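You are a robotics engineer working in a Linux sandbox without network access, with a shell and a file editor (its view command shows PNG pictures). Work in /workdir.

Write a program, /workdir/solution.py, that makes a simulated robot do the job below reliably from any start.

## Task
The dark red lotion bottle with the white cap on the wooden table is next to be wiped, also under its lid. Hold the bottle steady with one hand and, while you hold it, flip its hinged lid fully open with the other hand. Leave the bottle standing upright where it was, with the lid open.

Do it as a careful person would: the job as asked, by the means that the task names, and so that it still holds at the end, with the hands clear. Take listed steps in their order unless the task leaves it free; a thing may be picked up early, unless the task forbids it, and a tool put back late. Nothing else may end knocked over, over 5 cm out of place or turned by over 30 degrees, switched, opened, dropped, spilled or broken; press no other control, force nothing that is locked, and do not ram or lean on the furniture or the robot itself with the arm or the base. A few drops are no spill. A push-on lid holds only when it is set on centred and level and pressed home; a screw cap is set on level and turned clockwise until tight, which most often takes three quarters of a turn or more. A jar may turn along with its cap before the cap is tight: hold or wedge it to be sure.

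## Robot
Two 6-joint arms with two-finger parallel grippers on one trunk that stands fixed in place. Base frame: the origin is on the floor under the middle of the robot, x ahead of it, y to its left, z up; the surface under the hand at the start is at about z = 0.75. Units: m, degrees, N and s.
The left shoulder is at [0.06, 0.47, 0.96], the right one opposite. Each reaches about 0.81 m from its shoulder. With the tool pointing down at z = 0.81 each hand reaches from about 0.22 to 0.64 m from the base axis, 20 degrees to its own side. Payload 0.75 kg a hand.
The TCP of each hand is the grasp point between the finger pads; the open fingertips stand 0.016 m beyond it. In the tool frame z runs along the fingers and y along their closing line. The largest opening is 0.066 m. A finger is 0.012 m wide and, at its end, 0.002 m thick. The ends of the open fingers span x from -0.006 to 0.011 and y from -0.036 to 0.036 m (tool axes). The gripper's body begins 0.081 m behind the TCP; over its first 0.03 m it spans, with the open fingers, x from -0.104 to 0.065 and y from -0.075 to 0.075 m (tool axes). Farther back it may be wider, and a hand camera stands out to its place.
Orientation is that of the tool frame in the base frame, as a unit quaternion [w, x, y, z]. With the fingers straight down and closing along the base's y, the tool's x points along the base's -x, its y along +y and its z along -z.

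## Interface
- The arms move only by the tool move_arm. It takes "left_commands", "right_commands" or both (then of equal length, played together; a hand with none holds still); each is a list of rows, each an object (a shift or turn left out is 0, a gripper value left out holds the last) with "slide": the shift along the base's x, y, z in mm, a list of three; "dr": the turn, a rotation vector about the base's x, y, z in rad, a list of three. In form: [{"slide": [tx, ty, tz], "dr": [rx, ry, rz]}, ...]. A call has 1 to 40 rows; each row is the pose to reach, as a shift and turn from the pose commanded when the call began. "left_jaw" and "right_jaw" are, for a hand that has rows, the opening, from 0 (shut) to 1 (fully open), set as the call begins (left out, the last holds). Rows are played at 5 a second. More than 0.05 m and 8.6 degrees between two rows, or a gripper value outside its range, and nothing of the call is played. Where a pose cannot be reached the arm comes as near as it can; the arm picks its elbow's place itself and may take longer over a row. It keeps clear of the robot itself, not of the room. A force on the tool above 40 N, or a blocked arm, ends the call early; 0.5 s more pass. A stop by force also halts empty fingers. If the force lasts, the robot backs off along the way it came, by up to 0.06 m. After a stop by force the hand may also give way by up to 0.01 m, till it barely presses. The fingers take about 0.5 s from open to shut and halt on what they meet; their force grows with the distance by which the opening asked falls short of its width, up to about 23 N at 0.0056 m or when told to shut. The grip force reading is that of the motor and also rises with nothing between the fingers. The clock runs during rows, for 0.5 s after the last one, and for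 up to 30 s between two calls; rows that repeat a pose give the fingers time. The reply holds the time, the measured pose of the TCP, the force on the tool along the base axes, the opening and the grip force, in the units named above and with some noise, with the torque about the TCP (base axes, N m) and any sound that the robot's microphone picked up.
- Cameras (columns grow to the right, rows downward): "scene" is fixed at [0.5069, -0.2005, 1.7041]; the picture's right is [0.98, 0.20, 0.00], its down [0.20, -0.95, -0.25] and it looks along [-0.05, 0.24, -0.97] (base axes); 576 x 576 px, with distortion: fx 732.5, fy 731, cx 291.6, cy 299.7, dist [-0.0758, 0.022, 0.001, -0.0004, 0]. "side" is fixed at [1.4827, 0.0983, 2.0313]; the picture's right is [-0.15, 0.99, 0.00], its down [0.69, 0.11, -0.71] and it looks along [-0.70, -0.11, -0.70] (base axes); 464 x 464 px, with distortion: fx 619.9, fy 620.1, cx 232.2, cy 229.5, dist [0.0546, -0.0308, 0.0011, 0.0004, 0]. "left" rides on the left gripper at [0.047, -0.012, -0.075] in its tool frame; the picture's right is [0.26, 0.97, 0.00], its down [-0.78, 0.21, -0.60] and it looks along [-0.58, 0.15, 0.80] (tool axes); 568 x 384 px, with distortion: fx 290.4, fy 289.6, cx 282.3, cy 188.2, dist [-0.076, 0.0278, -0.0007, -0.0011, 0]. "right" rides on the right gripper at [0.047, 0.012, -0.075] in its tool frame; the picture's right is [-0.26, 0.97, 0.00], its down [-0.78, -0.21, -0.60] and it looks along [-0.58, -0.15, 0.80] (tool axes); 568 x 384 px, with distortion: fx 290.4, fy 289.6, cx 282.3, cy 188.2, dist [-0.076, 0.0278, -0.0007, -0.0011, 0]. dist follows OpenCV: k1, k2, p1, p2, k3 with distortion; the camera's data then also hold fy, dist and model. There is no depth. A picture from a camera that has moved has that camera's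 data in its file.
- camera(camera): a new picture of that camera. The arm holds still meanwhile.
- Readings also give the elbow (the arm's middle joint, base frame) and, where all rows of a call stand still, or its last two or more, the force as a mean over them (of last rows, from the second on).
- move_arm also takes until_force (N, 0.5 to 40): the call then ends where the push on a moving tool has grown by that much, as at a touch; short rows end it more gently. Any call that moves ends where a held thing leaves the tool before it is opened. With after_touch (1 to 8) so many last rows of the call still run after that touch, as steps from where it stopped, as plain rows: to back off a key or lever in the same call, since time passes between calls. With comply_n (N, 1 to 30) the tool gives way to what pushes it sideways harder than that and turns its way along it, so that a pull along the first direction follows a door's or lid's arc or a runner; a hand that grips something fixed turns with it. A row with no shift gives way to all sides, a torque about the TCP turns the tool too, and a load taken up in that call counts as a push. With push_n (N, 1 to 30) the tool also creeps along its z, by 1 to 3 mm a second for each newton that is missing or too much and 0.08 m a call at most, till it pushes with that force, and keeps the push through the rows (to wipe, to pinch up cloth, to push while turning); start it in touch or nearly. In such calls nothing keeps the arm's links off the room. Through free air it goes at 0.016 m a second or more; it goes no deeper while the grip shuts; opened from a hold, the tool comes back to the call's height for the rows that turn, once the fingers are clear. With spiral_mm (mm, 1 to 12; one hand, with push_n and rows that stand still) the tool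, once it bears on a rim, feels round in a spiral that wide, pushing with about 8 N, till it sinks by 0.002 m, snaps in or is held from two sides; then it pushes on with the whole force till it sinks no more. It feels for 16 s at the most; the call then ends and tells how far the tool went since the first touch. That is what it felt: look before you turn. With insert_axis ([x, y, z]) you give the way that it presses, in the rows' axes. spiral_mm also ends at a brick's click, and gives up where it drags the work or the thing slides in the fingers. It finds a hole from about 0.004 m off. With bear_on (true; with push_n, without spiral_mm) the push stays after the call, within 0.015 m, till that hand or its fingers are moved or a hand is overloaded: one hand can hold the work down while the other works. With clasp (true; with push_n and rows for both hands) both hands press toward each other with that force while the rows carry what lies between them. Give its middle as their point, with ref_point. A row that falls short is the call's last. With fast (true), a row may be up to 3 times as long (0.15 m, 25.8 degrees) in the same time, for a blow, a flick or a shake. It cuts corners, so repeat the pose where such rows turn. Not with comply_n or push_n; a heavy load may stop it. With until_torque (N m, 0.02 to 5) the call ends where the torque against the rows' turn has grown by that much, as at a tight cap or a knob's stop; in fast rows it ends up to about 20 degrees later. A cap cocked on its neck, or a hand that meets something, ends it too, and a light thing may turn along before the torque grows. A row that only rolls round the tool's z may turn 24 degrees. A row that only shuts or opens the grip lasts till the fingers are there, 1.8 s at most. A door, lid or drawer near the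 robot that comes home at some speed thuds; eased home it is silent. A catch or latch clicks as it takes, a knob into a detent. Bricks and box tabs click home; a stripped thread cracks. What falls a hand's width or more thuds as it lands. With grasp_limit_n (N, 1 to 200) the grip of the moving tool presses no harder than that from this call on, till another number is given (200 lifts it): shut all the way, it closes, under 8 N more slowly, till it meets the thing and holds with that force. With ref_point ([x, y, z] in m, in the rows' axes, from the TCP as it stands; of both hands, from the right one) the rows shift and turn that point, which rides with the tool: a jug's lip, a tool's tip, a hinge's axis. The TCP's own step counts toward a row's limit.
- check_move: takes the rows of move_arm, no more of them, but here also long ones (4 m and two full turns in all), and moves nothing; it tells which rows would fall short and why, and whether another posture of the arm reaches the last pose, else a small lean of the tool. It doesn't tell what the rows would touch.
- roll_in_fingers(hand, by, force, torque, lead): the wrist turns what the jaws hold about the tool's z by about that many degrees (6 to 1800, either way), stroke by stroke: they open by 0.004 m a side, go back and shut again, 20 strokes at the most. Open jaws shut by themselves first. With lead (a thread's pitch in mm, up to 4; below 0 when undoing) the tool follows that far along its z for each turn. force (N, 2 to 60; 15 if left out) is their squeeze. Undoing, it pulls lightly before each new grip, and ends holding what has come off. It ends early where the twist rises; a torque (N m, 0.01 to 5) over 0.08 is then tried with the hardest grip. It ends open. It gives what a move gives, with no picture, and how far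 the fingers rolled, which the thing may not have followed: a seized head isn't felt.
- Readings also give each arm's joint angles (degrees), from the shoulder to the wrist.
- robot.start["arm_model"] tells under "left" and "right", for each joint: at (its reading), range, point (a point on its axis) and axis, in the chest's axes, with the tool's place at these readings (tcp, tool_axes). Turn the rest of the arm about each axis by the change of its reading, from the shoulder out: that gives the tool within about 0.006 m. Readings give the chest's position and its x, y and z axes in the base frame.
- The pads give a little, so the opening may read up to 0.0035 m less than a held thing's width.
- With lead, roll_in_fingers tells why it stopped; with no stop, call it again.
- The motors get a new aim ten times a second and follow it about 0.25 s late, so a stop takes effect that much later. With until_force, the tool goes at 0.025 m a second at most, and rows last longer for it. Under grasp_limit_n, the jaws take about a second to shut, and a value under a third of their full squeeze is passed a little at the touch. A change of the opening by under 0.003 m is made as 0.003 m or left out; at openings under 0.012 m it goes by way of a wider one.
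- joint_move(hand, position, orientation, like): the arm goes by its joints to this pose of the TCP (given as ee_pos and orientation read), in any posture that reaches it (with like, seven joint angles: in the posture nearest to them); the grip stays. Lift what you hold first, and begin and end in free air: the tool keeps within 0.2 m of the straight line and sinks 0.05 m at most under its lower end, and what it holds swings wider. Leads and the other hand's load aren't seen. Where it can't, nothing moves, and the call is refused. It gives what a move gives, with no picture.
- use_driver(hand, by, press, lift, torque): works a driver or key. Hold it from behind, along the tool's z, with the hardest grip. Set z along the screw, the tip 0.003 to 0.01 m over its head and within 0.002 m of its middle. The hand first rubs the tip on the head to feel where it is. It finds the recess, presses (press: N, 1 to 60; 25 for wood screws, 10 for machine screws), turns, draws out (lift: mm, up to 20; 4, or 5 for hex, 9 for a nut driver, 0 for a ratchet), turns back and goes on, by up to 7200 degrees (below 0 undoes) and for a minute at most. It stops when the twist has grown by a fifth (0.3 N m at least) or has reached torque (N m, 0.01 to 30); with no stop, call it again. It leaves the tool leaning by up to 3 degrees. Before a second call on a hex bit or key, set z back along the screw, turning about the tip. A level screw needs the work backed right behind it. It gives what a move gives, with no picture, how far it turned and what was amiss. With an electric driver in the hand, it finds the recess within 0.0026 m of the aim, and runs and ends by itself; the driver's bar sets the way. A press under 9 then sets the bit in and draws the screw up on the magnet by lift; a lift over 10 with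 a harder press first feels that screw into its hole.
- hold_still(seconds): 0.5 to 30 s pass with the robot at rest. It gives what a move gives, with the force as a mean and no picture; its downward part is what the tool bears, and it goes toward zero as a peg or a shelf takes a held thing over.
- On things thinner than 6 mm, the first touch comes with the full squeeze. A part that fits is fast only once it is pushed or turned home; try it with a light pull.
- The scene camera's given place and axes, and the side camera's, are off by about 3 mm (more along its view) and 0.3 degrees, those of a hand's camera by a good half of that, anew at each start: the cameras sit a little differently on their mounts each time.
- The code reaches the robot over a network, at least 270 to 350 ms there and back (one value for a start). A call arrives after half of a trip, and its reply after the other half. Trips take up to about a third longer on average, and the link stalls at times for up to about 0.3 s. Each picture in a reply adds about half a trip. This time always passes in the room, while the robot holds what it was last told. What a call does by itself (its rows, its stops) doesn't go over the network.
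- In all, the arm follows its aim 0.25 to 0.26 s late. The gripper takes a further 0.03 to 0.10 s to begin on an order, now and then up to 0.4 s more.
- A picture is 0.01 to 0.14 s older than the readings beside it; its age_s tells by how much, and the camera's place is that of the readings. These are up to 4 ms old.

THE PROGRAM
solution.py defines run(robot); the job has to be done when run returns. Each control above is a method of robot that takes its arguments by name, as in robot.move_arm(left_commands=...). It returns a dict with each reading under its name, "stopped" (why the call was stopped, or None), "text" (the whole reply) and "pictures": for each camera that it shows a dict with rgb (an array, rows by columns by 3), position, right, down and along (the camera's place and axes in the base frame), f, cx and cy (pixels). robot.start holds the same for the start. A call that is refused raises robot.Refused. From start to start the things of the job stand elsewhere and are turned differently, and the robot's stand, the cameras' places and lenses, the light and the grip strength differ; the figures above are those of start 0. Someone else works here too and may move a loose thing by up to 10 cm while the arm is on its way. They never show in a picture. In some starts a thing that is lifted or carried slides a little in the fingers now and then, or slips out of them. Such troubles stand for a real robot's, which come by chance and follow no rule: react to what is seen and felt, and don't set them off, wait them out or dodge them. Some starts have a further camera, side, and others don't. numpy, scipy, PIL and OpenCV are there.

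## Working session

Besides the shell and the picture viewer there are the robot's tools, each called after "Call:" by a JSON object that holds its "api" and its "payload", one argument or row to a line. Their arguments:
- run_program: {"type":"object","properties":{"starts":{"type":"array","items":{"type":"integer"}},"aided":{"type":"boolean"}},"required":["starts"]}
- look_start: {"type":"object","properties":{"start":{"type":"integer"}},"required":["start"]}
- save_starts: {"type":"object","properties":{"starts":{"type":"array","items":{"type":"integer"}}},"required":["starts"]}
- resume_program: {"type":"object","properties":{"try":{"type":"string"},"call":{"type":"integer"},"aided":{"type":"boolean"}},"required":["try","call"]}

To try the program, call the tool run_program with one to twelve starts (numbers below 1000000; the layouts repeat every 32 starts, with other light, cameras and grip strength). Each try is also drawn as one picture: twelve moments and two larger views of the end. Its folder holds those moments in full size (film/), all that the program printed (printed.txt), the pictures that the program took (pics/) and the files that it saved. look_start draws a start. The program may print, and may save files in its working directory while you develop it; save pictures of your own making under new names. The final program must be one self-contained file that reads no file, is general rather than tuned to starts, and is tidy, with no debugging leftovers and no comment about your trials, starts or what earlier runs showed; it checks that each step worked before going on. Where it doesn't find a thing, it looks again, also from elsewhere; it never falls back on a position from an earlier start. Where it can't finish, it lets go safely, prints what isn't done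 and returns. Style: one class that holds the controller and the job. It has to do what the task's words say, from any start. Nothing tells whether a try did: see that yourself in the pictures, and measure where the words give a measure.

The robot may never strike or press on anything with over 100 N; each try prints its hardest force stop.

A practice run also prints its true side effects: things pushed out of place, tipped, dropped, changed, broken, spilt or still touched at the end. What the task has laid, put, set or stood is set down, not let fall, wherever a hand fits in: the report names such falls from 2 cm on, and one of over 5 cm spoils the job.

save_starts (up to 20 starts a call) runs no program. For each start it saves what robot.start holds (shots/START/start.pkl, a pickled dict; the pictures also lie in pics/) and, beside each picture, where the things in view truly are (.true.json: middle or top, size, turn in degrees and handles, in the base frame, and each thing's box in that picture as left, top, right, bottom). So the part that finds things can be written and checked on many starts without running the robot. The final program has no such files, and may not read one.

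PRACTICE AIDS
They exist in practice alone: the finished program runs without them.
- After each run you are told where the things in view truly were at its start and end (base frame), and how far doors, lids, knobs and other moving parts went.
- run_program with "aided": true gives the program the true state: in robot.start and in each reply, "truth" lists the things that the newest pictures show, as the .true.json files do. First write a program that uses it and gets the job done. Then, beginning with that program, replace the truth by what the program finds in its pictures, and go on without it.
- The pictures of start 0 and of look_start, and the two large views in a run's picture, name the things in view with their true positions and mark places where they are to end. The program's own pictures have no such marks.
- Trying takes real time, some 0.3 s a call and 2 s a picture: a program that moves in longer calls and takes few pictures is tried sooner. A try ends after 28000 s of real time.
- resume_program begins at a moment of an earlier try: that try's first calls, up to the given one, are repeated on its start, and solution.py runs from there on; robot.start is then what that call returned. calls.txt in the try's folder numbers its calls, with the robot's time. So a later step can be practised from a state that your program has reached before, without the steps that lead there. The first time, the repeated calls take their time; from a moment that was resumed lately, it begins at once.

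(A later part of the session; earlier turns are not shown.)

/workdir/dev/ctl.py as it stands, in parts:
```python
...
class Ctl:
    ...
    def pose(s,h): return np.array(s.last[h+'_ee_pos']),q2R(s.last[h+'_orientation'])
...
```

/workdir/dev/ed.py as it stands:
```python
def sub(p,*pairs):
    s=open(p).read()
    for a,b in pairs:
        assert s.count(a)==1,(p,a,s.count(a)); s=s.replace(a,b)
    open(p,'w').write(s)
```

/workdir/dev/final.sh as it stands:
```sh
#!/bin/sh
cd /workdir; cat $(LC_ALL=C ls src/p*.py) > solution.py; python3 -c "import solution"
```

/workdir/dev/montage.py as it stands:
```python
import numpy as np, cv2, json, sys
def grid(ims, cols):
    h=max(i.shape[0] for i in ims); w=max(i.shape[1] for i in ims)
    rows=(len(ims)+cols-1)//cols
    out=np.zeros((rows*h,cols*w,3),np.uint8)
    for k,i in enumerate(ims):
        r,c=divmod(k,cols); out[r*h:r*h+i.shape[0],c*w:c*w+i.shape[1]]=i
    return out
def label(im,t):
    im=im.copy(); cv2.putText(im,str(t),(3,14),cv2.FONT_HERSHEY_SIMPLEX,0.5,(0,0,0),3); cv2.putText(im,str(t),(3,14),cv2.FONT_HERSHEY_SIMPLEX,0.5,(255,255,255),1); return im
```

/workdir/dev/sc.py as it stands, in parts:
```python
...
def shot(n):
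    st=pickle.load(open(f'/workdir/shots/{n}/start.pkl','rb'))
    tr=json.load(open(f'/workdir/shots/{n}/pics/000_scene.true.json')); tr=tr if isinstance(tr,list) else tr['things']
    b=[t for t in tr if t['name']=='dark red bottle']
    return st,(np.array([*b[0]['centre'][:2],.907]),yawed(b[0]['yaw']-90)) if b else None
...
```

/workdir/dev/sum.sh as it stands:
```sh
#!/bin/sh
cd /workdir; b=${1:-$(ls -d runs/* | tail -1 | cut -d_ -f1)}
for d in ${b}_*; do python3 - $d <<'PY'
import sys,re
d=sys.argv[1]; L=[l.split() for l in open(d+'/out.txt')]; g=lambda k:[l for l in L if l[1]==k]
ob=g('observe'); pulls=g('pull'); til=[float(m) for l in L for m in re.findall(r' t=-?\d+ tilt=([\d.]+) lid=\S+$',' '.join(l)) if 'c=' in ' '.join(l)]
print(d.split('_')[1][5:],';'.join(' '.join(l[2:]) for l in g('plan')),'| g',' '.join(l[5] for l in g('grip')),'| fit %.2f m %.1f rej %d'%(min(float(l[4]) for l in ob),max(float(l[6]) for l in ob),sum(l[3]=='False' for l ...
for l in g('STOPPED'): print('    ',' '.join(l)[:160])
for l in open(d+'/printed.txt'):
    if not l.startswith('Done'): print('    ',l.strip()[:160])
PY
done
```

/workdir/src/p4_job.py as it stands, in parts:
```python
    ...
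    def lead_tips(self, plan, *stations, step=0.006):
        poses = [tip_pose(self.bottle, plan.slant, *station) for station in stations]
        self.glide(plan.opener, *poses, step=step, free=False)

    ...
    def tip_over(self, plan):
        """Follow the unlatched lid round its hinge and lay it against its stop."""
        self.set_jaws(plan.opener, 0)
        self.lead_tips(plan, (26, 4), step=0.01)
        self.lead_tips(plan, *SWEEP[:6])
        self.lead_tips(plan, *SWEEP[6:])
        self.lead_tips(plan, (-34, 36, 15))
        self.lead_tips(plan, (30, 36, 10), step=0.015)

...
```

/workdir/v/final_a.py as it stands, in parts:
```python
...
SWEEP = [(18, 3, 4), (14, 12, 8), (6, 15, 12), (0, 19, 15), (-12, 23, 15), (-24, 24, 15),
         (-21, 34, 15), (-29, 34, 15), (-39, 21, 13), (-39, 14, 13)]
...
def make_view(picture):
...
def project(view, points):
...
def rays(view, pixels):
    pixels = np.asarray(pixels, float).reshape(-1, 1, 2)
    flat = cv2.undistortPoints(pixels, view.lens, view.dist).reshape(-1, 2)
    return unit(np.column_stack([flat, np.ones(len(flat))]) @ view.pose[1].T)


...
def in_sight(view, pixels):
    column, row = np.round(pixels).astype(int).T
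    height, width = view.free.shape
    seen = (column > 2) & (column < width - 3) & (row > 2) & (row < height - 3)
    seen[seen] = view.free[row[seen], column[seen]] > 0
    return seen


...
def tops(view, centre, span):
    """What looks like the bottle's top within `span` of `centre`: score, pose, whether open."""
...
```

View /workdir/v/sides.png

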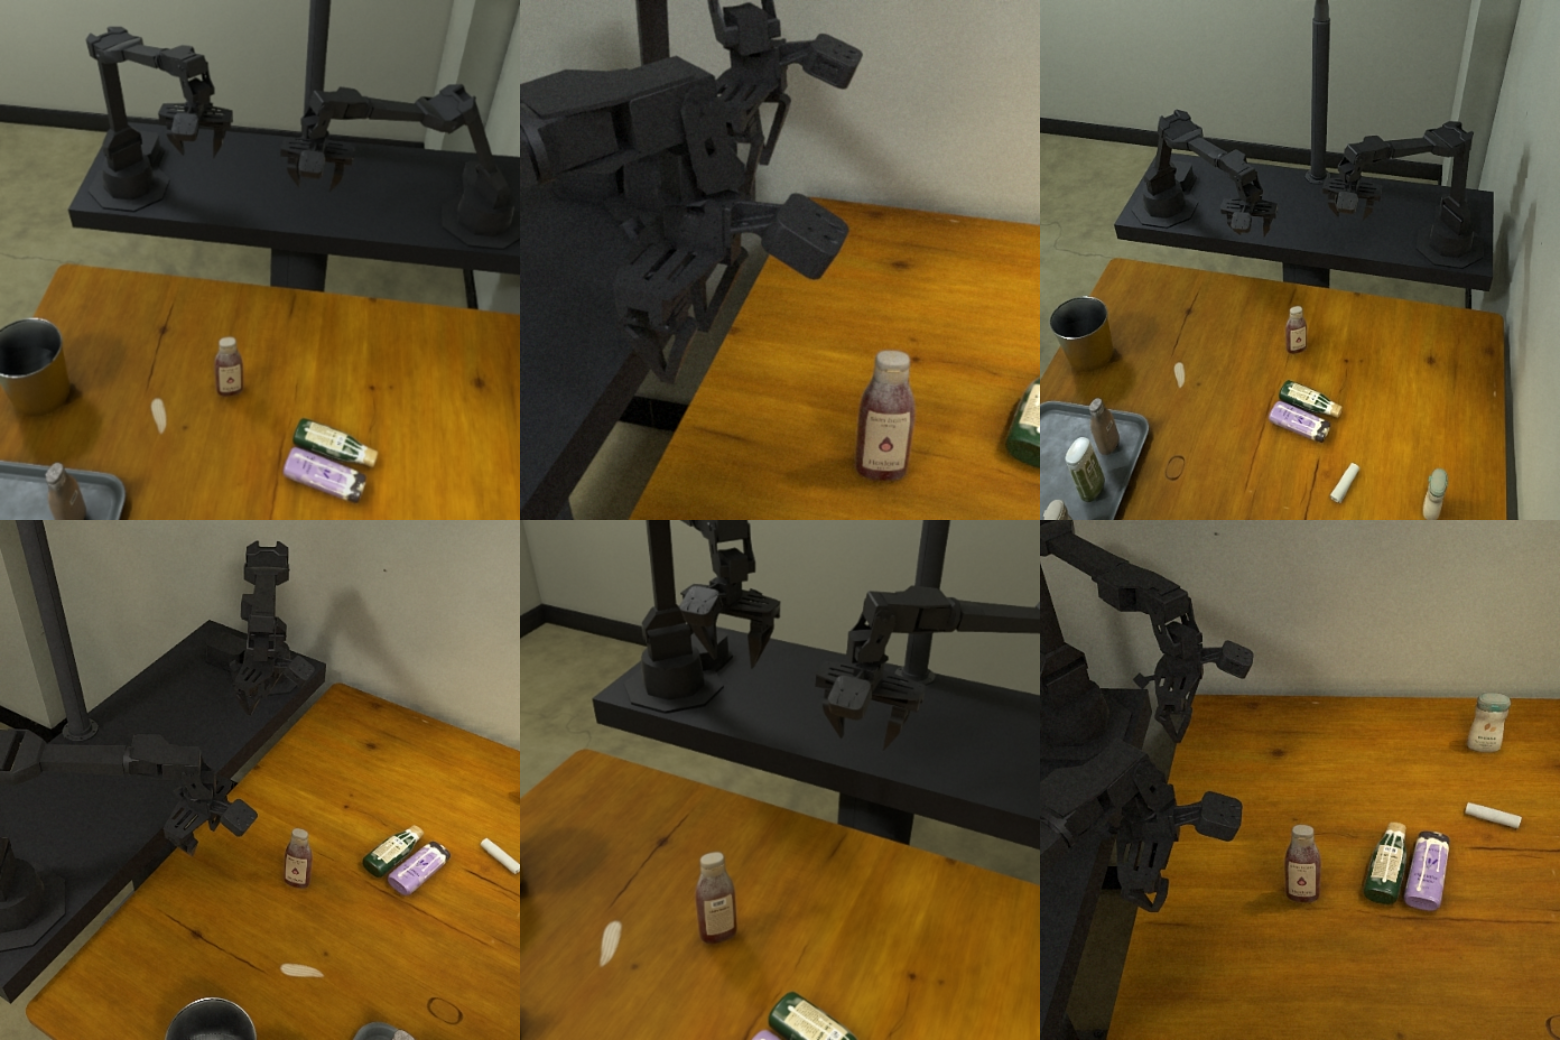

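```bash
cd /workdir; cat dev/sc.py; sh dev/sum.sh; grep -v "^[0-9]*  move" runs/021_start140/out.txt | cut -c1-230
```

```text
import sys,pickle,json,glob,os; sys.path.insert(0,'/workdir'); sys.path.insert(0,'/workdir/dev'); os.chdir('/workdir')
from solution import *
from montage import *
def shot(n):
    st=pickle.load(open(f'/workdir/shots/{n}/start.pkl','rb'))
    tr=json.load(open(f'/workdir/shots/{n}/pics/000_scene.true.json')); tr=tr if isinstance(tr,list) else tr['things']
    b=[t for t in tr if t['name']=='dark red bottle']
    return st,(np.array([*b[0]['centre'][:2],.907]),yawed(b[0]['yaw']-90)) if b else None
def run_scenes(pat='runs/01*'):
    for run in sorted(glob.glob(pat)):
        if not os.path.exists(run+'/log.pkl'): continue
        log=pickle.load(open(run+'/log.pkl','rb')); truth={}
        for i,(c,kw,r) in enumerate(log):
            for x in r.get('truth') or []: truth[x['name']]=x
            if c=='camera' and kw['camera']=='scene' and 'dark red bottle' in truth:
                b=truth['dark red bottle']
                yield run,i,len(log),r['pictures']['scene'],(np.array([*b['centre'][:2],.907]),yawed(b['yaw']-90)),truth.get("dark red bottle's flip lid",{}).get('now')
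def crop(pic,B,r=45,sc=4):
    v=make_view(pic); c=project(v,B[0]-[0,0,.03]); A=np.float32([[sc,0,(r-c[0])*sc],[0,sc,(r-c[1])*sc]])
    im=cv2.warpAffine(v.rgb[:,:,::-1],A,(2*r*sc,)*2,flags=cv2.INTER_CUBIC); return im,v,A
if __name__=='__main__':
    ims=[]
    for run,i,n,pic,B,lid in run_scenes('runs/012*'):
        if i==3 or i==n-1: ims.append(label(crop(pic,B,40,3)[0],f'{run[-7:]} t{heading(B[1][:,0]):.0f} lid{lid}'))
    for n in (6,7,8,9,10,11,12,13):
        st,B=shot(n); ims.append(label(crop(st['pictures']['scene'],B,40,3)[0],f'{n} t{heading(B[1][:,0]):.0f}'))
    cv2.imwrite('v/a.png',grid(ims,6))
140 right -90 0 None | g 23.6 | fit 0.60 m 2.3 rej 0 | tab 0.87 | pull 27 | lid 148 144 | tilt 4.0 | moved 0 righted 1 locates 2 | t 124.4
141 left 90 0 None | g 26.5 26.4 | fit 0.56 m 2.2 rej 0 | tab 0.88 | pull 27 | lid 140 152 | tilt 5.0 | moved 1 righted 1 locates 2 | t 153.3
143 right -90 0 None | g 33.1 | fit 0.62 m 1.8 rej 0 | tab 0.37 | pull 27 | lid 150 164 | tilt 1.0 | moved 0 righted 0 locates 2 | t 120.9
3 locate est [ 548.0   82.0  830.0] t=160 tilt=0.0 lid=0 home [ 548.0   82.0  907.0] 160 | c=[0.542, 0.086, 0.83] t=161 tilt=0 lid=-0.0
7 observe r True 0.82 m 1.1 gap [-17.6   7.5   6.9] [ 1.5 -0.3  1.4] off [-0.5  0.0 -0.0  0.2  2.0 -0.2] [ 6.3 -0.4  1.2] | c=[0.542, 0.086, 0.83] t=161 tilt=0 lid=-0.0
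10 observe r True 0.83 m 0.5 gap [-0.6 -0.2 -0.0] [ 0.1  0.0 -0.0] off [-0.6  0.0  0.0 -0.3  1.8  0.1] [ 7.7  0.1  1.8] | c=[0.542, 0.086, 0.83] t=161 tilt=0 lid=-0.0
12 observe r True 0.83 m 0.7 gap [ 0.3 -0.1  0.7] [ 0.1  0.0 -0.3] off [-0.6  0.1  0.1 -0.2  1.7 -0.1] [ 7.9  0.2  2.6] | c=[0.542, 0.086, 0.83] t=161 tilt=0 lid=-0.0
17 observe r True 0.79 m 1.8 gap [ 0.8  2.0  1.0] [-1.2  0.6  1.5] off [-0.6  0.3 -0.0 -0.1  1.5 -0.2] [ 7.7 -0.3  2.5] | c=[0.542, 0.086, 0.83] t=161 tilt=0 lid=-0.0
17 grip right -90 0.0331 23.6 [  0.1   1.0 -34.5] est [ 547.8   82.1  830.1] t=161 tilt=1.2 lid=0 c=[0.542, 0.086, 0.83] t=161 tilt=0 lid=-0.0
17 plan right -90 0 None
20 observe l True 0.60 m 0.9 gap [ 4.6 15.5 -5.3] [ 0.5  0.2  1.3] off [ 0.4 -0.2 -0.2 -1.2  0.4  0.7] [-0.9 -5.6  2.0] | c=[0.542, 0.086, 0.83] t=161 tilt=0 lid=-0.0
22 observe l True 0.69 m 0.8 gap [-0.6  0.4  0.4] [ 0.2  0.1 -0.6] off [ 0.4 -0.0 -0.2 -0.9  0.1  0.7] [-0.8 -7.5  1.7] | c=[0.542, 0.086, 0.83] t=161 tilt=0 lid=-0.0
22 tab 0.87
26 pull 6 tip [ 8.3  0.7  0.6] [-0.45, -1.2, -3.42] lead 24 holder [ -4.3   2.4 -34.3] [-0.75, -3.04, 5.04] 0.0333 c=[0.545, 0.083, 0.83] t=160 tilt=0 lid=0.0
27 pull 9 tip [ 8.5  0.4  0.9] [4.1, -4.78, -6.83] lead 29 holder [ -4.1   2.1 -34.3] [4.02, 3.14, 5.63] 0.0333 c=[0.545, 0.083, 0.83] t=160 tilt=0 lid=0.2
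28 pull 12 tip [ 8.2 -0.7  1.5] [1.32, -0.27, -7.45] lead 36 holder [ -4.5   1.4 -34.3] [7.14, 6.01, 8.1] 0.0333 c=[0.546, 0.083, 0.83] t=160 tilt=1 lid=0.3
29 pull 15 tip [ 8.2 -1.4  2.2] [0.77, 0.52, -10.11] lead 42 holder [ -3.8   1.0 -34.1] [1.32, 1.51, 12.32] 0.0335 c=[0.546, 0.084, 0.831] t=160 tilt=1 lid=0.4
30 pull 18 tip [ 8.0 -1.9  2.2] [-0.61, 1.18, -13.01] lead 49 holder [ -3.9   0.9 -34.4] [1.38, 3.15, 14.66] 0.0335 c=[0.545, 0.083, 0.831] t=160 tilt=2 lid=0.4
31 pull 21 tip [ 7.8 -2.9  3.2] [0.06, 1.97, -14.81] lead 55 holder [ -2.5   0.2 -34.5] [0.15, 2.0, 17.64] 0.0339 c=[0.543, 0.084, 0.831] t=160 tilt=3 lid=0.5
32 pull 24 tip [ 7.6 -3.3  3.2] [3.94, -4.79, -20.48] lead 62 holder [ -2.5   0.2 -35.6] [2.32, 4.66, 18.86] 0.0342 c=[0.543, 0.083, 0.831] t=160 tilt=4 lid=1.4
33 pull 27 tip [  4.6   0.5  40.8] [0.4, 0.16, -8.4] lead 32 holder [ -3.4   0.5 -38.0] [5.8, 7.08, 21.47] 0.0351 c=[0.544, 0.082, 0.831] t=160 tilt=3 lid=150.0
38 check_lid 148 c=[0.543, 0.082, 0.831] t=161 tilt=3 lid=150.0
39 observe r True 0.76 m 2.3 gap [ 6.0 -1.3  1.7] [-1.3  3.4  1.6] off [-0.7  0.3  0.1  0.1  1.5 -0.3] [ 6.9  0.7  2.4] | c=[0.543, 0.082, 0.831] t=161 tilt=3 lid=150.0
41 RIGHTED right est [ 543.6   75.0  830.0] t=162 tilt=0.0 lid=148 c=[0.539, 0.078, 0.831] t=160 tilt=2 lid=150.0
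41 straight est [ 543.6   75.0  830.0] t=162 tilt=0.0 lid=148 c=[0.539, 0.078, 0.831] t=160 tilt=2 lid=150.0
42 observe l True 0.64 m 2.0 gap [-0.8 -1.5  1.2] [ 0.7 -0.3  0.7] off [ 0.4 -0.0 -0.2 -1.1  0.2  1.0] [-0.1 -5.9  1.6] | c=[0.539, 0.078, 0.831] t=160 tilt=2 lid=150.0
46 sweep tip [-39.9  -0.7  23.8] [-8.5, 8.4, 3.4] lead 8 holder [ -0.4   0.5 -40.4] [0.2, -0.7, 4.7] 0.0352 c=[0.54, 0.077, 0.831] t=160 tilt=2 lid=150.0
51 check_lid 144 c=[0.539, 0.077, 0.831] t=160 tilt=2 lid=150.0
52 observe r True 0.75 m 0.8 gap [ 1.6  0.8  0.9] [-1.1  0.4  0.1] off [-0.6  0.3 -0.0  0.0  1.6 -0.2] [ 6.9 -0.5  1.2] | c=[0.539, 0.077, 0.831] t=160 tilt=2 lid=150.0
52 straight est [ 544.3   74.2  830.8] t=163 tilt=0.8 lid=144 c=[0.539, 0.077, 0.831] t=160 tilt=2 lid=150.0
61 locate est [ 547.0   74.3  830.0] t=160 tilt=0.0 lid=146 home [ 548.0   82.0  907.0] 160 | c=[0.541, 0.078, 0.83] t=160 tilt=0 lid=150.0
61 end 124.4 c=[0.541, 0.078, 0.83] t=160 tilt=0 lid=150.0
```

```bash
cd /workdir; cat > dev/t_tray.py <<'E'
from sc import *
st,B=shot(2); v=make_view(st['pictures']['side']); k=v.rgb.shape[0]/520
for name,p in dict(beige=(66,446),olive=(50,492),jar=(392,515)).items():
    r=rays(v,[np.array(p)*k])[0]; print(name,(v.pose[0]+r*(0.755-v.pose[0][2])/r[2])*1000)
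for n in range(40):
    st,B=shot(n)
    for cam in ('scene','side'):
        if cam not in st['pictures']: continue
        v=make_view(st['pictures'][cam]); c=np.array([.85,-.33,.9])
        if not in_sight(v,project(v,c[None]))[0]: continue
        print(n,cam,[(round(s,2),(p[0]*1000).round().tolist(),o) for s,p,o in tops(v,c,.15)])
E
python3 dev/t_tray.py
```

```text
beige [ 899.7 -336.7  755.0]
olive [1022.8 -324.5  755.0]
jar [ 917.9  482.6  755.0]
0 side []
2 side []
12 scene []
15 side []
16 side []
28 side []
29 side []
```

```bash
cd /workdir; cat > solution.py <<'E'
def run(robot):
    pass
E
cat runs/020_start140/calls.txt | sed -n 26,36p
```

```text
26 51.9 s move_arm
27 53.5 s move_arm
28 55.1 s move_arm
29 56.8 s move_arm
30 58.4 s move_arm
31 60.0 s move_arm
32 61.7 s move_arm
33 63.3 s move_arm
34 65.7 s move_arm
35 67.7 s move_arm
36 70.0 s move_arm
```

Call:
{"api": "resume_program", "payload": {
  "try": "020_start140",
  "call": 38,
  "aided": true
}}

```text
start 140: the program ran to its end; ended at 73 s after 0 calls; force stops 0; side effects: red bottle is still touched; picture: runs/022_start140/film.png
truly, at the start (base frame, m): dark red bottle middle [0.542, 0.086, 0.83], turned -109.0 degrees; dark red bottle's flip lid middle [0.542, 0.086, 0.912], turned to -0.0 degrees (shut 0.0, open 150.0)
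truly, at the end (base frame, m): dark red bottle middle [0.546, 0.083, 0.83], turned -109.0 degrees; dark red bottle's flip lid middle [0.57, 0.075, 0.909], turned to 150.0 degrees (shut 0.0, open 150.0); dark green bottle middle [0.673, 0.191, 0.77], turned 166.0 degrees; lilac bottle middle [0.741, 0.175, 0.767], turned -14.0 degrees; dark green bottle's flip lid middle [0.694, 0.271, 0.77], turned to -0.0 degrees (shut 0.0, open 150.0); lilac bottle's flip lid middle [0.76, 0.248, 0.767], turned to -0.0 degrees (shut 0.0, open 150.0); used wet wipe middle [0.885, 0.317, 0.759], its own corners [[0.836, 0.335, 0.765], [0.854, 0.325, 0.765], [0.86, 0.335, 0.751], [0.837, 0.346, 0.753]], 11% lying open
truly, parts that move: dark red bottle's flip lid turns from 0 (shut) to 150 (open) degrees: -0 at the start, -0 to 150 on the way, 150 at the end; dark green bottle's flip lid turns from 0 (shut) to 150 (open) degrees: -0 at the start, -0 to -0 on the way, -0 at the end; lilac bottle's flip lid turns from 0 (shut) to 150 (open) degrees: -0 at the start, -0 to -0 on the way, -0 at the end
```

Call:
{"api": "resume_program", "payload": {
  "try": "020_start140",
  "call": 44,
  "aided": true
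}}

```text
start 140: the program ran to its end; ended at 88 s after 0 calls; force stops 0; side effects: red bottle is still touched; red bottle/flip is still touched; picture: runs/023_start140/film.png
truly, at the start (base frame, m): dark red bottle middle [0.542, 0.086, 0.83], turned -109.0 degrees; dark red bottle's flip lid middle [0.542, 0.086, 0.912], turned to -0.0 degrees (shut 0.0, open 150.0)
truly, at the end (base frame, m): dark red bottle middle [0.546, 0.083, 0.83], turned -109.0 degrees; dark red bottle's flip lid middle [0.57, 0.074, 0.909], turned to 150.0 degrees (shut 0.0, open 150.0); dark green bottle middle [0.673, 0.191, 0.77], turned 166.0 degrees; lilac bottle middle [0.741, 0.175, 0.767], turned -14.0 degrees; dark green bottle's flip lid middle [0.694, 0.271, 0.77], turned to -0.0 degrees (shut 0.0, open 150.0); lilac bottle's flip lid middle [0.76, 0.248, 0.767], turned to -0.0 degrees (shut 0.0, open 150.0); used wet wipe middle [0.885, 0.317, 0.759], its own corners [[0.836, 0.335, 0.765], [0.854, 0.325, 0.765], [0.86, 0.335, 0.751], [0.837, 0.346, 0.753]], 11% lying open
truly, parts that move: dark red bottle's flip lid turns from 0 (shut) to 150 (open) degrees: -0 at the start, -0 to 150 on the way, 150 at the end; dark green bottle's flip lid turns from 0 (shut) to 150 (open) degrees: -0 at the start, -0 to -0 on the way, -0 at the end; lilac bottle's flip lid turns from 0 (shut) to 150 (open) degrees: -0 at the start, -0 to -0 on the way, -0 at the end
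```

Call:
{"api": "resume_program", "payload": {
  "try": "020_start140",
  "call": 53,
  "aided": true
}}

```text
start 140: the program ran to its end; ended at 107 s after 0 calls; force stops 0; side effects: red bottle is still touched; picture: runs/024_start140/film.png
truly, at the start (base frame, m): dark red bottle middle [0.542, 0.086, 0.83], turned -109.0 degrees; dark red bottle's flip lid middle [0.542, 0.086, 0.912], turned to -0.0 degrees (shut 0.0, open 150.0)
truly, at the end (base frame, m): dark red bottle middle [0.546, 0.083, 0.83], turned -109.0 degrees; dark red bottle's flip lid middle [0.57, 0.075, 0.91], turned to 146.1 degrees (shut 0.0, open 150.0); dark green bottle middle [0.673, 0.191, 0.77], turned 166.0 degrees; lilac bottle middle [0.741, 0.175, 0.767], turned -14.0 degrees; dark green bottle's flip lid middle [0.694, 0.271, 0.77], turned to -0.0 degrees (shut 0.0, open 150.0); lilac bottle's flip lid middle [0.76, 0.248, 0.767], turned to -0.0 degrees (shut 0.0, open 150.0); used wet wipe middle [0.885, 0.317, 0.759], its own corners [[0.836, 0.335, 0.765], [0.854, 0.325, 0.765], [0.86, 0.335, 0.751], [0.837, 0.346, 0.753]], 11% lying open
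truly, parts that move: dark red bottle's flip lid turns from 0 (shut) to 150 (open) degrees: -0 at the start, -0 to 150 on the way, 146.1 at the end; dark green bottle's flip lid turns from 0 (shut) to 150 (open) degrees: -0 at the start, -0 to -0 on the way, -0 at the end; lilac bottle's flip lid turns from 0 (shut) to 150 (open) degrees: -0 at the start, -0 to -0 on the way, -0 at the end
```

```bash
cd /workdir; sh dev/final.sh; md5sum solution.py
```

```text
853dee0ded7a105c444c64523c77df40  solution.py
```

```bash
cd /workdir; cat > solution.py <<'E'
import numpy as np
def run(robot):
    r=robot.start
    print({k:r[k] for k in ('left_ee_pos','left_ft_force','right_width')})
    robot.camera(camera='right'); robot.camera(camera='left')
E
```

```text
(no output)
```

Call:
{"api": "resume_program", "payload": {
  "try": "020_start140",
  "call": 44
}}

```text
start 140: the program ran to its end; ended at 89 s after 2 calls; force stops 0; side effects: red bottle is still touched; red bottle/flip is still touched; picture: runs/025_start140/film.png
truly, at the start (base frame, m): dark red bottle middle [0.542, 0.086, 0.83], turned -109.0 degrees; dark red bottle's flip lid middle [0.542, 0.086, 0.912], turned to -0.0 degrees (shut 0.0, open 150.0)
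truly, at the end (base frame, m): dark red bottle middle [0.546, 0.083, 0.83], turned -109.0 degrees; dark red bottle's flip lid middle [0.571, 0.074, 0.909], turned to 150.0 degrees (shut 0.0, open 150.0); dark green bottle middle [0.673, 0.191, 0.77], turned 166.0 degrees; lilac bottle middle [0.741, 0.175, 0.767], turned -14.0 degrees; dark green bottle's flip lid middle [0.694, 0.271, 0.77], turned to -0.0 degrees (shut 0.0, open 150.0); lilac bottle's flip lid middle [0.76, 0.248, 0.767], turned to -0.0 degrees (shut 0.0, open 150.0); used wet wipe middle [0.885, 0.317, 0.759], its own corners [[0.836, 0.335, 0.765], [0.854, 0.325, 0.765], [0.86, 0.335, 0.751], [0.837, 0.346, 0.753]], 11% lying open
truly, parts that move: dark red bottle's flip lid turns from 0 (shut) to 150 (open) degrees: -0 at the start, -0 to 150 on the way, 150 at the end; dark green bottle's flip lid turns from 0 (shut) to 150 (open) degrees: -0 at the start, -0 to -0 on the way, -0 at the end; lilac bottle's flip lid turns from 0 (shut) to 150 (open) degrees: -0 at the start, -0 to -0 on the way, -0 at the end
{'left_ee_pos': [0.5791, 0.0903, 0.9267], 'left_ft_force': [-6.9, 6.1, 1.8], 'right_width': 0.0345}
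```

Call:
{"api": "resume_program", "payload": {
  "try": "020_start140",
  "call": 45
}}

```text
start 140: the program ran to its end; ended at 91 s after 2 calls; force stops 0; side effects: red bottle is still touched; picture: runs/026_start140/film.png
truly, at the start (base frame, m): dark red bottle middle [0.542, 0.086, 0.83], turned -109.0 degrees; dark red bottle's flip lid middle [0.542, 0.086, 0.912], turned to -0.0 degrees (shut 0.0, open 150.0)
truly, at the end (base frame, m): dark red bottle middle [0.546, 0.083, 0.83], turned -109.0 degrees; dark red bottle's flip lid middle [0.57, 0.075, 0.91], turned to 146.0 degrees (shut 0.0, open 150.0); dark green bottle middle [0.673, 0.191, 0.77], turned 166.0 degrees; lilac bottle middle [0.741, 0.175, 0.767], turned -14.0 degrees; dark green bottle's flip lid middle [0.694, 0.271, 0.77], turned to -0.0 degrees (shut 0.0, open 150.0); lilac bottle's flip lid middle [0.76, 0.248, 0.767], turned to -0.0 degrees (shut 0.0, open 150.0); used wet wipe middle [0.885, 0.317, 0.759], its own corners [[0.836, 0.335, 0.765], [0.854, 0.325, 0.765], [0.86, 0.335, 0.751], [0.837, 0.346, 0.753]], 11% lying open
truly, parts that move: dark red bottle's flip lid turns from 0 (shut) to 150 (open) degrees: -0 at the start, -0 to 150 on the way, 146 at the end; dark green bottle's flip lid turns from 0 (shut) to 150 (open) degrees: -0 at the start, -0 to -0 on the way, -0 at the end; lilac bottle's flip lid turns from 0 (shut) to 150 (open) degrees: -0 at the start, -0 to -0 on the way, -0 at the end
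{'left_ee_pos': [0.5717, 0.0892, 0.9404], 'left_ft_force': [2.3, -2.7, -5.7], 'right_width': 0.0345}
```

```bash
cd /workdir; sh dev/final.sh; md5sum solution.py; ls runs/025*/pics runs/026*/pics | tail -40
```

```text
853dee0ded7a105c444c64523c77df40  solution.py
runs/025_start140/pics:
062_right.json
062_right.png
063_left.json
063_left.png

runs/026_start140/pics:
064_right.json
064_right.png
065_left.json
065_left.png
```

```bash
cd /workdir; python3 - <<'E'
import cv2,numpy as np
fs=['runs/025_start140/pics/062_right.png','runs/026_start140/pics/064_right.png','runs/025_start140/pics/063_left.png','runs/026_start140/pics/065_left.png']
ims=[cv2.resize((255*(cv2.imread(f)[::-1,::-1]/255)**.6).astype(np.uint8),None,fx=1.4,fy=1.4,interpolation=cv2.INTER_CUBIC) for f in fs]
cv2.imwrite('v/a.png',np.vstack([np.hstack(ims[:2]),np.hstack(ims[2:])]))
E
```

```text
(no output)
```

View /workdir/v/a.png

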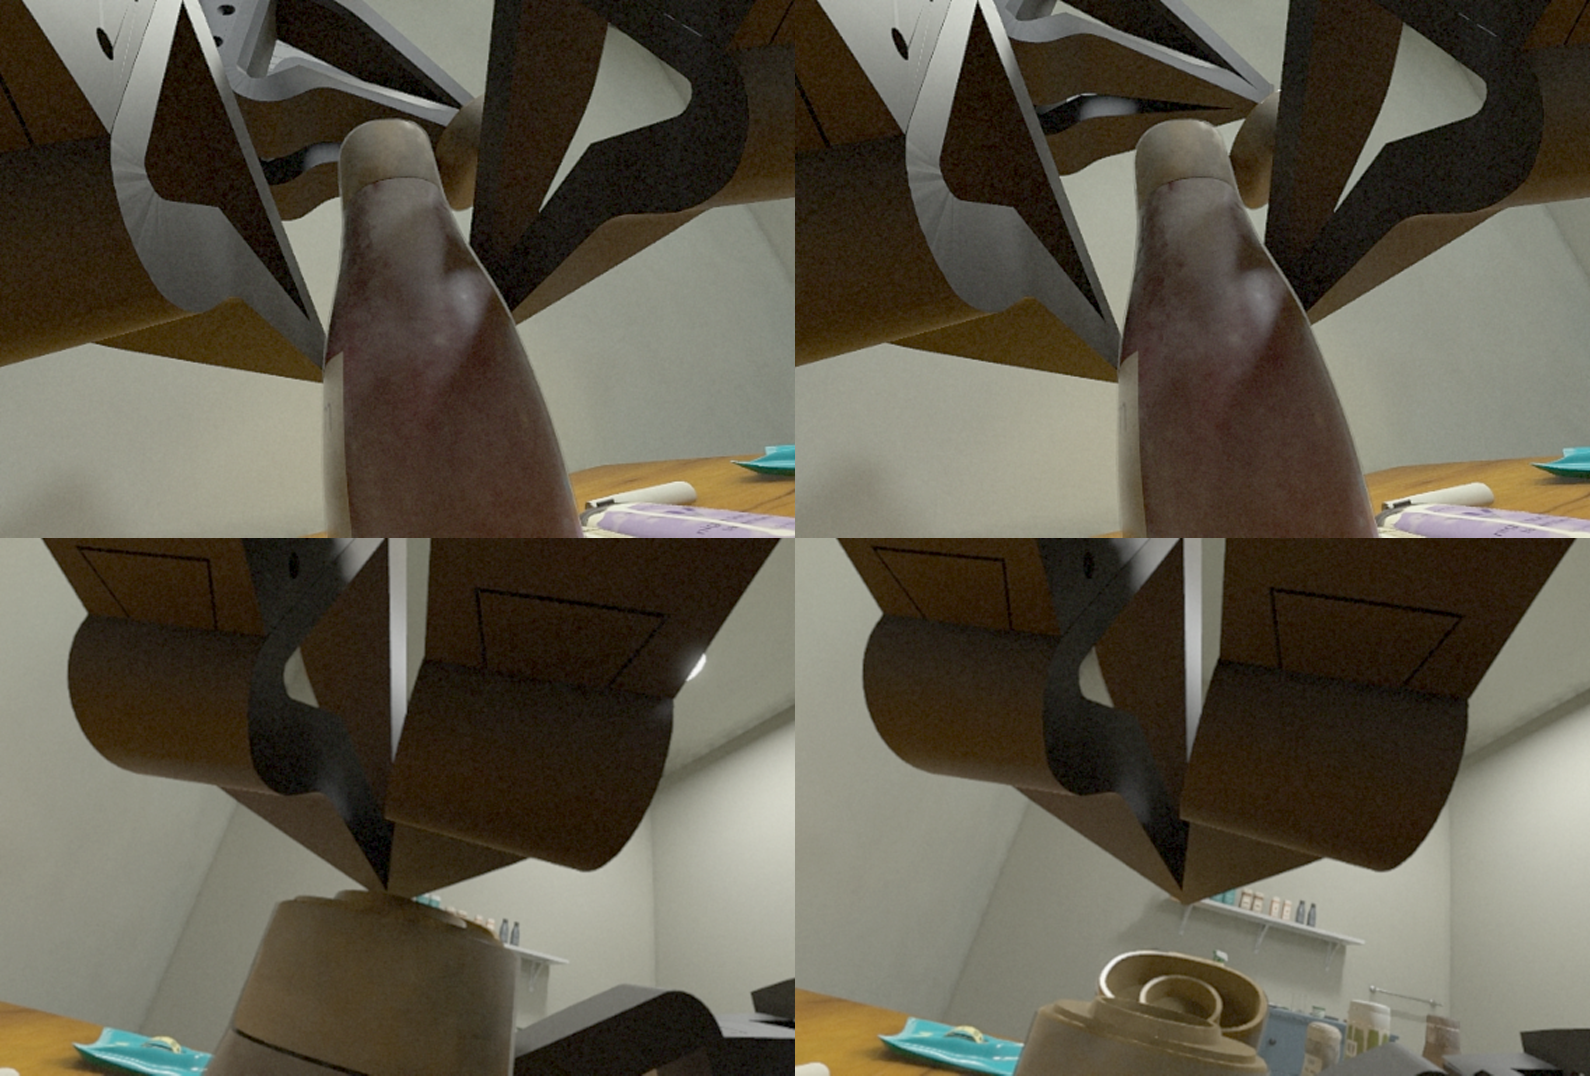

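```bash
cd /workdir; grep -v "^[0-9]*  move" runs/021_start141/out.txt | cut -c1-200 | sed -n 6,40p; grep -h "sweep" runs/01[4-9]*/out.txt runs/021*/out.txt | cut -c1-70
```

```text
17 grip left 90 0.0313 26.5 [  1.5   0.8 -35.9] est [515.2 -28.5 830.2] t=-126 tilt=0.4 lid=0 c=[0.515, -0.031, 0.83] t=-128 tilt=1 lid=-0.0
17 plan left 90 0 None
20 observe r True 0.75 m 0.9 gap [ 6.8 -8.5  5.2] [-0.0  1.0 -1.5] off [ 0.2  0.1 -0.0 -1.0 -0.8 -0.4] [-0.4  2.7 -7.2] | c=[0.515, -0.031, 0.83] t=-128 tilt=1 lid=-0.0
22 observe r True 0.76 m 0.9 gap [ 0.5 -0.5 -1.0] [ 0.0 -0.2  0.4] off [ 0.3 -0.1 -0.1 -0.8 -0.2 -0.2] [-2.1  3.2 -7.4] | c=[0.515, -0.031, 0.83] t=-128 tilt=1 lid=-0.0
22 tab 0.88
26 pull 6 tip [ 9.1 -0.3 -1.7] [5.51, 2.68, -5.02] lead 24 holder [ -0.5   0.7 -35.7] [3.2, -2.79, 2.65] 0.0313 c=[0.516, -0.029, 0.83] t=-128 tilt=1 lid=-0.0
27 pull 9 tip [ 9.1  0.1 -0.8] [-0.11, -0.83, -5.32] lead 30 holder [ -0.6   0.6 -35.7] [4.38, -4.79, 5.36] 0.0313 c=[0.516, -0.029, 0.83] t=-128 tilt=1 lid=0.1
28 pull 12 tip [ 9.0  0.0 -0.5] [-0.51, -1.47, -7.23] lead 37 holder [ -0.7   0.4 -35.7] [4.15, -4.7, 7.56] 0.0313 c=[0.516, -0.029, 0.83] t=-127 tilt=2 lid=0.2
29 pull 15 tip [ 8.9  0.2  0.2] [1.32, -0.53, -8.99] lead 44 holder [ -0.3   0.2 -35.7] [0.45, -0.82, 11.89] 0.0313 c=[0.515, -0.029, 0.831] t=-128 tilt=2 lid=0.4
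30 pull 18 tip [ 8.9  0.1  0.5] [0.14, -0.98, -12.29] lead 51 holder [ -0.1   0.1 -35.7] [4.53, -6.21, 13.24] 0.0313 c=[0.514, -0.029, 0.831] t=-128 tilt=3 lid=0.4
31 pull 21 tip [ 8.7 -0.7  1.2] [2.12, 1.08, -15.28] lead 58 holder [  0.5  -0.9 -35.7] [5.8, -8.35, 16.16] 0.0313 c=[0.511, -0.029, 0.831] t=-129 tilt=5 lid=0.5
32 pull 24 tip [ 8.7 -0.9  1.3] [-0.76, 0.4, -18.35] lead 65 holder [  0.5  -0.9 -35.7] [6.43, -10.92, 18.09] 0.0313 c=[0.511, -0.029, 0.831] t=-129 tilt=5 lid=0.6
33 pull 27 tip [ 3.5 -0.4 39.7] [0.12, 0.77, -8.4] lead 35 holder [  1.3  -1.4 -37.0] [4.49, -8.61, 20.78] 0.0313 c=[0.51, -0.029, 0.831] t=-129 tilt=4 lid=139.9
38 check_lid 140 c=[0.51, -0.029, 0.831] t=-128 tilt=3 lid=139.9
39 observe l True 0.60 m 2.0 gap [-4.6  4.4 -1.2] [-1.8  2.8 -0.8] off [ 0.7  0.8  0.5 -2.7 -0.3 -2.1] [-4.6 -4.7 10.5] | c=[0.51, -0.029, 0.831] t=-128 tilt=3 lid=139.9
39 straight est [507.0 -26.8 829.9] t=-127 tilt=2.9 lid=140 c=[0.51, -0.029, 0.831] t=-128 tilt=3 lid=139.9
40 observe r True 0.60 m 2.2 gap [ 2.6 -1.6  1.0] [-0.1  0.1 -1.0] off [ 0.4 -0.1 -0.1 -0.7 -0.2 -0.2] [-3.1  4.1 -7.3] | c=[0.51, -0.029, 0.831] t=-128 tilt=3 lid=140.0
44 sweep tip [-38.2  -0.7  18.3] [-7.0, -5.2, 2.7] lead 14 holder [  0.2   5.2 -36.2] [-0.6, -0.3, 3.7] 0.0313 c=[0.51, -0.029, 0.831] t=-128 tilt=4 lid=150.0
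49 check_lid 152 c=[0.51, -0.029, 0.831] t=-128 tilt=3 lid=150.0
50 observe l True 0.70 m 1.1 gap [ 2.6 -1.2  0.8] [ 1.3  1.6  0.3] off [ 0.6  0.9  0.5 -2.7 -0.3 -2.1] [-4.3 -5.3 10.2] | c=[0.51, -0.029, 0.831] t=-128 tilt=3 lid=150.0
52 RIGHTED left est [502.4 -25.9 830.0] t=-127 tilt=0.0 lid=152 c=[0.505, -0.028, 0.831] t=-128 tilt=2 lid=150.0
52 straight est [502.4 -25.9 830.0] t=-127 tilt=0.0 lid=152 c=[0.505, -0.028, 0.831] t=-128 tilt=2 lid=150.0
58 observe l True 0.71 m 1.5 gap [ 3.1 -3.3 -0.4] [-0.0 -0.2  0.5] off [ 0.7  0.9  0.7 -2.8 -0.5 -2.0] [-3.8 -5.4 11.0] | c=[0.506, -0.03, 0.83] t=-128 tilt=0 lid=150.0
64 observe l True 0.56 m 1.6 gap [-0.4  1.4 -0.9] [ 0.1  1.4  2.1] off [ 0.7  0.8  0.7 -2.7 -0.4 -2.1] [-3.8 -5.6 10.8] | c=[0.506, -0.03, 0.83] t=-128 tilt=1 lid=150.0
64 grip left 90 0.0343 26.4 [  1.1   1.7 -43.3] est [503.4 -27.8 829.8] t=-125 tilt=1.1 lid=152 c=[0.506, -0.03, 0.83] t=-128 tilt=1 lid=150.0
66 moved left est [515.2 -30.2 830.0] t=-128 tilt=0.0 lid=152 c=[0.517, -0.032, 0.83] t=-131 tilt=1 lid=150.0
67 observe l True 0.67 m 1.3 gap [ 3.1 -2.6  2.1] [ 1.6  2.2 -0.5] off [ 0.7  0.9  0.8 -2.7 -0.5 -2.1] [-4.4 -5.1 10.6] | c=[0.517, -0.032, 0.83] t=-131 tilt=1 lid=150.0
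67 straight est [514.0 -29.7 830.2] t=-128 tilt=2.9 lid=152 c=[0.517, -0.032, 0.83] t=-131 tilt=1 lid=150.0
74 locate est [516.7 -31.0 830.0] t=-132 tilt=0.0 lid=150 home [514.0 -29.7 907.0] -128 | c=[0.518, -0.033, 0.83] t=-131 tilt=0 lid=150.0
74 end 153.3 c=[0.518, -0.033, 0.83] t=-131 tilt=0 lid=150.0
46 sweep tip [-39.2  -1.1  20.7] [-6.0, 4.7, 3.9] lead 15 holder [ -1.
51 sweep tip [-37.2  -2.3  19.6] [4.6, -1.1, 1.6] lead 13 holder [ -2.
59 sweep tip [-38.8   1.2  18.8] [11.0, 7.3, 1.8] lead 15 holder [ -0.
53 sweep tip [-39.1  -2.0  24.8] [-13.6, 9.5, 4.2] lead 10 holder [  1
52 sweep tip [-36.5   0.9  18.3] [-7.3, -5.0, 1.9] lead 13 holder [  1
42 sweep tip [-38.8   2.3  21.4] [-8.9, -3.8, 3.7] lead 11 holder [  0
47 sweep tip [-38.9  -0.7  19.2] [-5.9, -4.0, 1.8] lead 18 holder [  0
53 sweep tip [-39.7  -0.1  20.6] [-7.3, -5.3, 3.3] lead 11 holder [ -0
64 sweep tip [-39.4   0.9  20.4] [-9.4, -8.4, 3.1] lead 12 holder [ -0
42 sweep tip [-38.8  -0.5  18.5] [-1.7, -3.7, 2.2] lead 16 holder [  0
87 sweep tip [-39.0   0.4  20.4] [-11.5, -8.8, 2.9] lead 14 holder [ -
39 sweep tip [-38.8  -0.8  22.4] [-6.5, -13.4, 2.6] lead 12 holder [  
52 sweep tip [-39.4   1.2  22.3] [-6.5, -17.0, 3.6] lead 12 holder [  
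63 sweep tip [-40.1   1.0  20.3] [-10.8, -19.0, 4.4] lead 14 holder [ 
40 sweep tip [-32.7  -1.6  20.4] [-10.0, 9.5, 4.1] lead 11 holder [ -1
56 sweep tip [-39.0   0.5  21.1] [4.1, 2.9, 0.6] lead 15 holder [ -0.6
50 sweep tip [-39.1   0.9  20.7] [-7.8, 8.4, 4.2] lead 12 holder [  0.
103 sweep tip [-38.6   0.6  20.8] [-0.2, 0.3, 2.8] lead 14 holder [ -0
53 sweep tip [-39.5  -0.1  22.3] [-2.4, 3.1, 3.0] lead 14 holder [ -2.
54 sweep tip [-39.3  -1.0  19.7] [-18.3, 11.6, 1.9] lead 15 holder [  
46 sweep tip [-39.2  -0.0  21.6] [-2.2, 3.7, 2.1] lead 13 holder [  1.
42 sweep tip [-38.7  -0.2  20.4] [1.7, 0.0, 1.5] lead 14 holder [ -0.3
51 sweep tip [-38.8   0.0  20.5] [-11.0, -8.0, 3.9] lead 14 holder [  
45 sweep tip [-38.5   1.1  19.3] [-2.1, 3.0, 0.9] lead 15 holder [  0.
41 sweep tip [-39.6  -0.5  17.5] [-5.9, -5.1, 1.0] lead 17 holder [  1
48 sweep tip [-36.5  -1.2  21.4] [7.8, -2.5, 3.4] lead 5 holder [  1.9
59 sweep tip [-36.2  -1.6  21.4] [-10.1, 4.9, 4.3] lead 6 holder [  1.
70 sweep tip [-36.2  -2.4  21.2] [0.8, -0.6, 3.8] lead 6 holder [  1.5
48 sweep tip [-39.2   0.3  19.0] [-0.9, -0.8, 1.0] lead 10 holder [  1
59 sweep tip [-38.9   0.3  19.4] [-5.4, -2.8, 3.2] lead 10 holder [  2
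70 sweep tip [-38.8   1.2  19.5] [4.6, 2.1, 1.6] lead 10 holder [  3.1
101 sweep tip [-39.2  -0.9  20.0] [-5.9, -5.1, 2.1] lead 13 holder [  
85 sweep tip [-38.7   0.2  20.7] [-15.0, -11.2, 4.3] lead 12 holder [ 
50 sweep tip [-40.1  -1.4  21.3] [-7.7, -7.9, 2.7] lead 14 holder [  0
99 sweep tip [-39.3  -2.4  20.4] [1.3, 1.9, 2.4] lead 10 holder [  0.6
58 sweep tip [-38.7   1.0  22.8] [-4.8, 8.0, 3.0] lead 13 holder [  1.
96 sweep tip [-38.9  -1.1  20.2] [-1.3, 0.2, 2.7] lead 11 holder [  1.
81 sweep tip [-39.5   0.1  21.8] [-5.1, -5.5, 3.6] lead 11 holder [ -1
43 sweep tip [-36.7  -0.7  21.4] [-12.8, 8.0, 4.2] lead 9 holder [  1.
60 sweep tip [-39.9   0.3  22.0] [-6.7, 4.2, 2.8] lead 16 holder [  0.
69 sweep tip [-37.8  -2.2  21.8] [-18.3, 12.2, 4.6] lead 12 holder [ -
53 sweep tip [-36.1   0.3  19.7] [3.6, -0.3, 1.0] lead 11 holder [  0.
43 sweep tip [-36.4  -0.9  21.6] [-8.8, 5.0, 5.0] lead 8 holder [  1.8
45 sweep tip [-40.0  -0.5  21.5] [-4.4, 4.6, 2.6] lead 10 holder [ -2.
53 sweep tip [-38.6  -1.1  21.1] [-4.1, -3.8, 3.2] lead 15 holder [ -1
61 sweep tip [-40.3   1.6  21.3] [3.8, -3.9, 0.3] lead 15 holder [  0.
46 sweep tip [-39.9  -0.7  23.8] [-8.5, 8.4, 3.4] lead 8 holder [ -0.4
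44 sweep tip [-38.2  -0.7  18.3] [-7.0, -5.2, 2.7] lead 14 holder [  0
45 sweep tip [-39.3  -0.3  20.0] [-13.0, 12.4, 1.5] lead 15 holder [  
```

```bash
cd /workdir; PYTHONPATH=dev python3 - <<'E'
from ed import sub
sub('src/p4_job.py',
('''        self.lead_tips(plan, (-34, 36, 15))
''','''        self.lead_tips(plan, *reversed(SWEEP[6:-1]))
'''))
E
sh dev/final.sh; md5sum solution.py; cat runs/020_start143/calls.txt | awk '{printf "%s:%s:%s ", $1,$2,$4}'
```

```text
aa5b34ee0384fdd836688b9bf717be0a  solution.py
1:1.6:joint_move 2:3.3:joint_move 3:3.6:camera 4:8.5:joint_move 5:11.7:move_arm 6:12.1:camera 7:14.1:camera 8:17.0:move_arm 9:17.3:camera 10:19.5:camera 11:22.0:move_arm 12:22.3:camera 13:25.4:move_arm 14:27.8:move_arm 15:29.6:move_arm 16:30.0:camera 17:33.4:joint_move 18:36.5:move_arm 19:36.8:camera 20:39.5:move_arm 21:39.9:camera 22:42.7:move_arm 23:45.3:move_arm 24:47.0:move_arm 25:49.8:move_arm 26:51.4:move_arm 27:53.0:move_arm 28:54.6:move_arm 29:56.2:move_arm 30:57.9:move_arm 31:59.5:move_arm 32:61.1:move_arm 33:62.8:move_arm 34:65.4:move_arm 35:67.4:move_arm 36:69.8:move_arm 37:72.2:move_arm 38:72.5:camera 39:73.6:camera 40:75.9:move_arm 41:77.5:move_arm 42:77.8:camera 43:80.7:move_arm 44:82.9:move_arm 45:87.2:move_arm 46:90.4:move_arm 47:92.6:move_arm 48:95.1:move_arm 49:97.3:move_arm 50:99.7:move_arm 51:100.0:camera 52:101.2:camera 53:105.0:move_arm 54:108.3:joint_move 55:110.2:move_arm 56:112.4:move_arm 57:115.1:move_arm 58:115.4:camera 59:118.4:move_arm 60:120.6:move_arm 61:122.4:move_arm 62:122.7:camera 63:126.3:move_arm 64:128.1:move_arm 65:128.4:camera 66:129.8:joint_move 67:131.6:move_arm 68:133.8:move_arm 69:136.4:move_arm 70:141.1:move_arm 71:144.2:joint_move 72:144.5:camera 
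```

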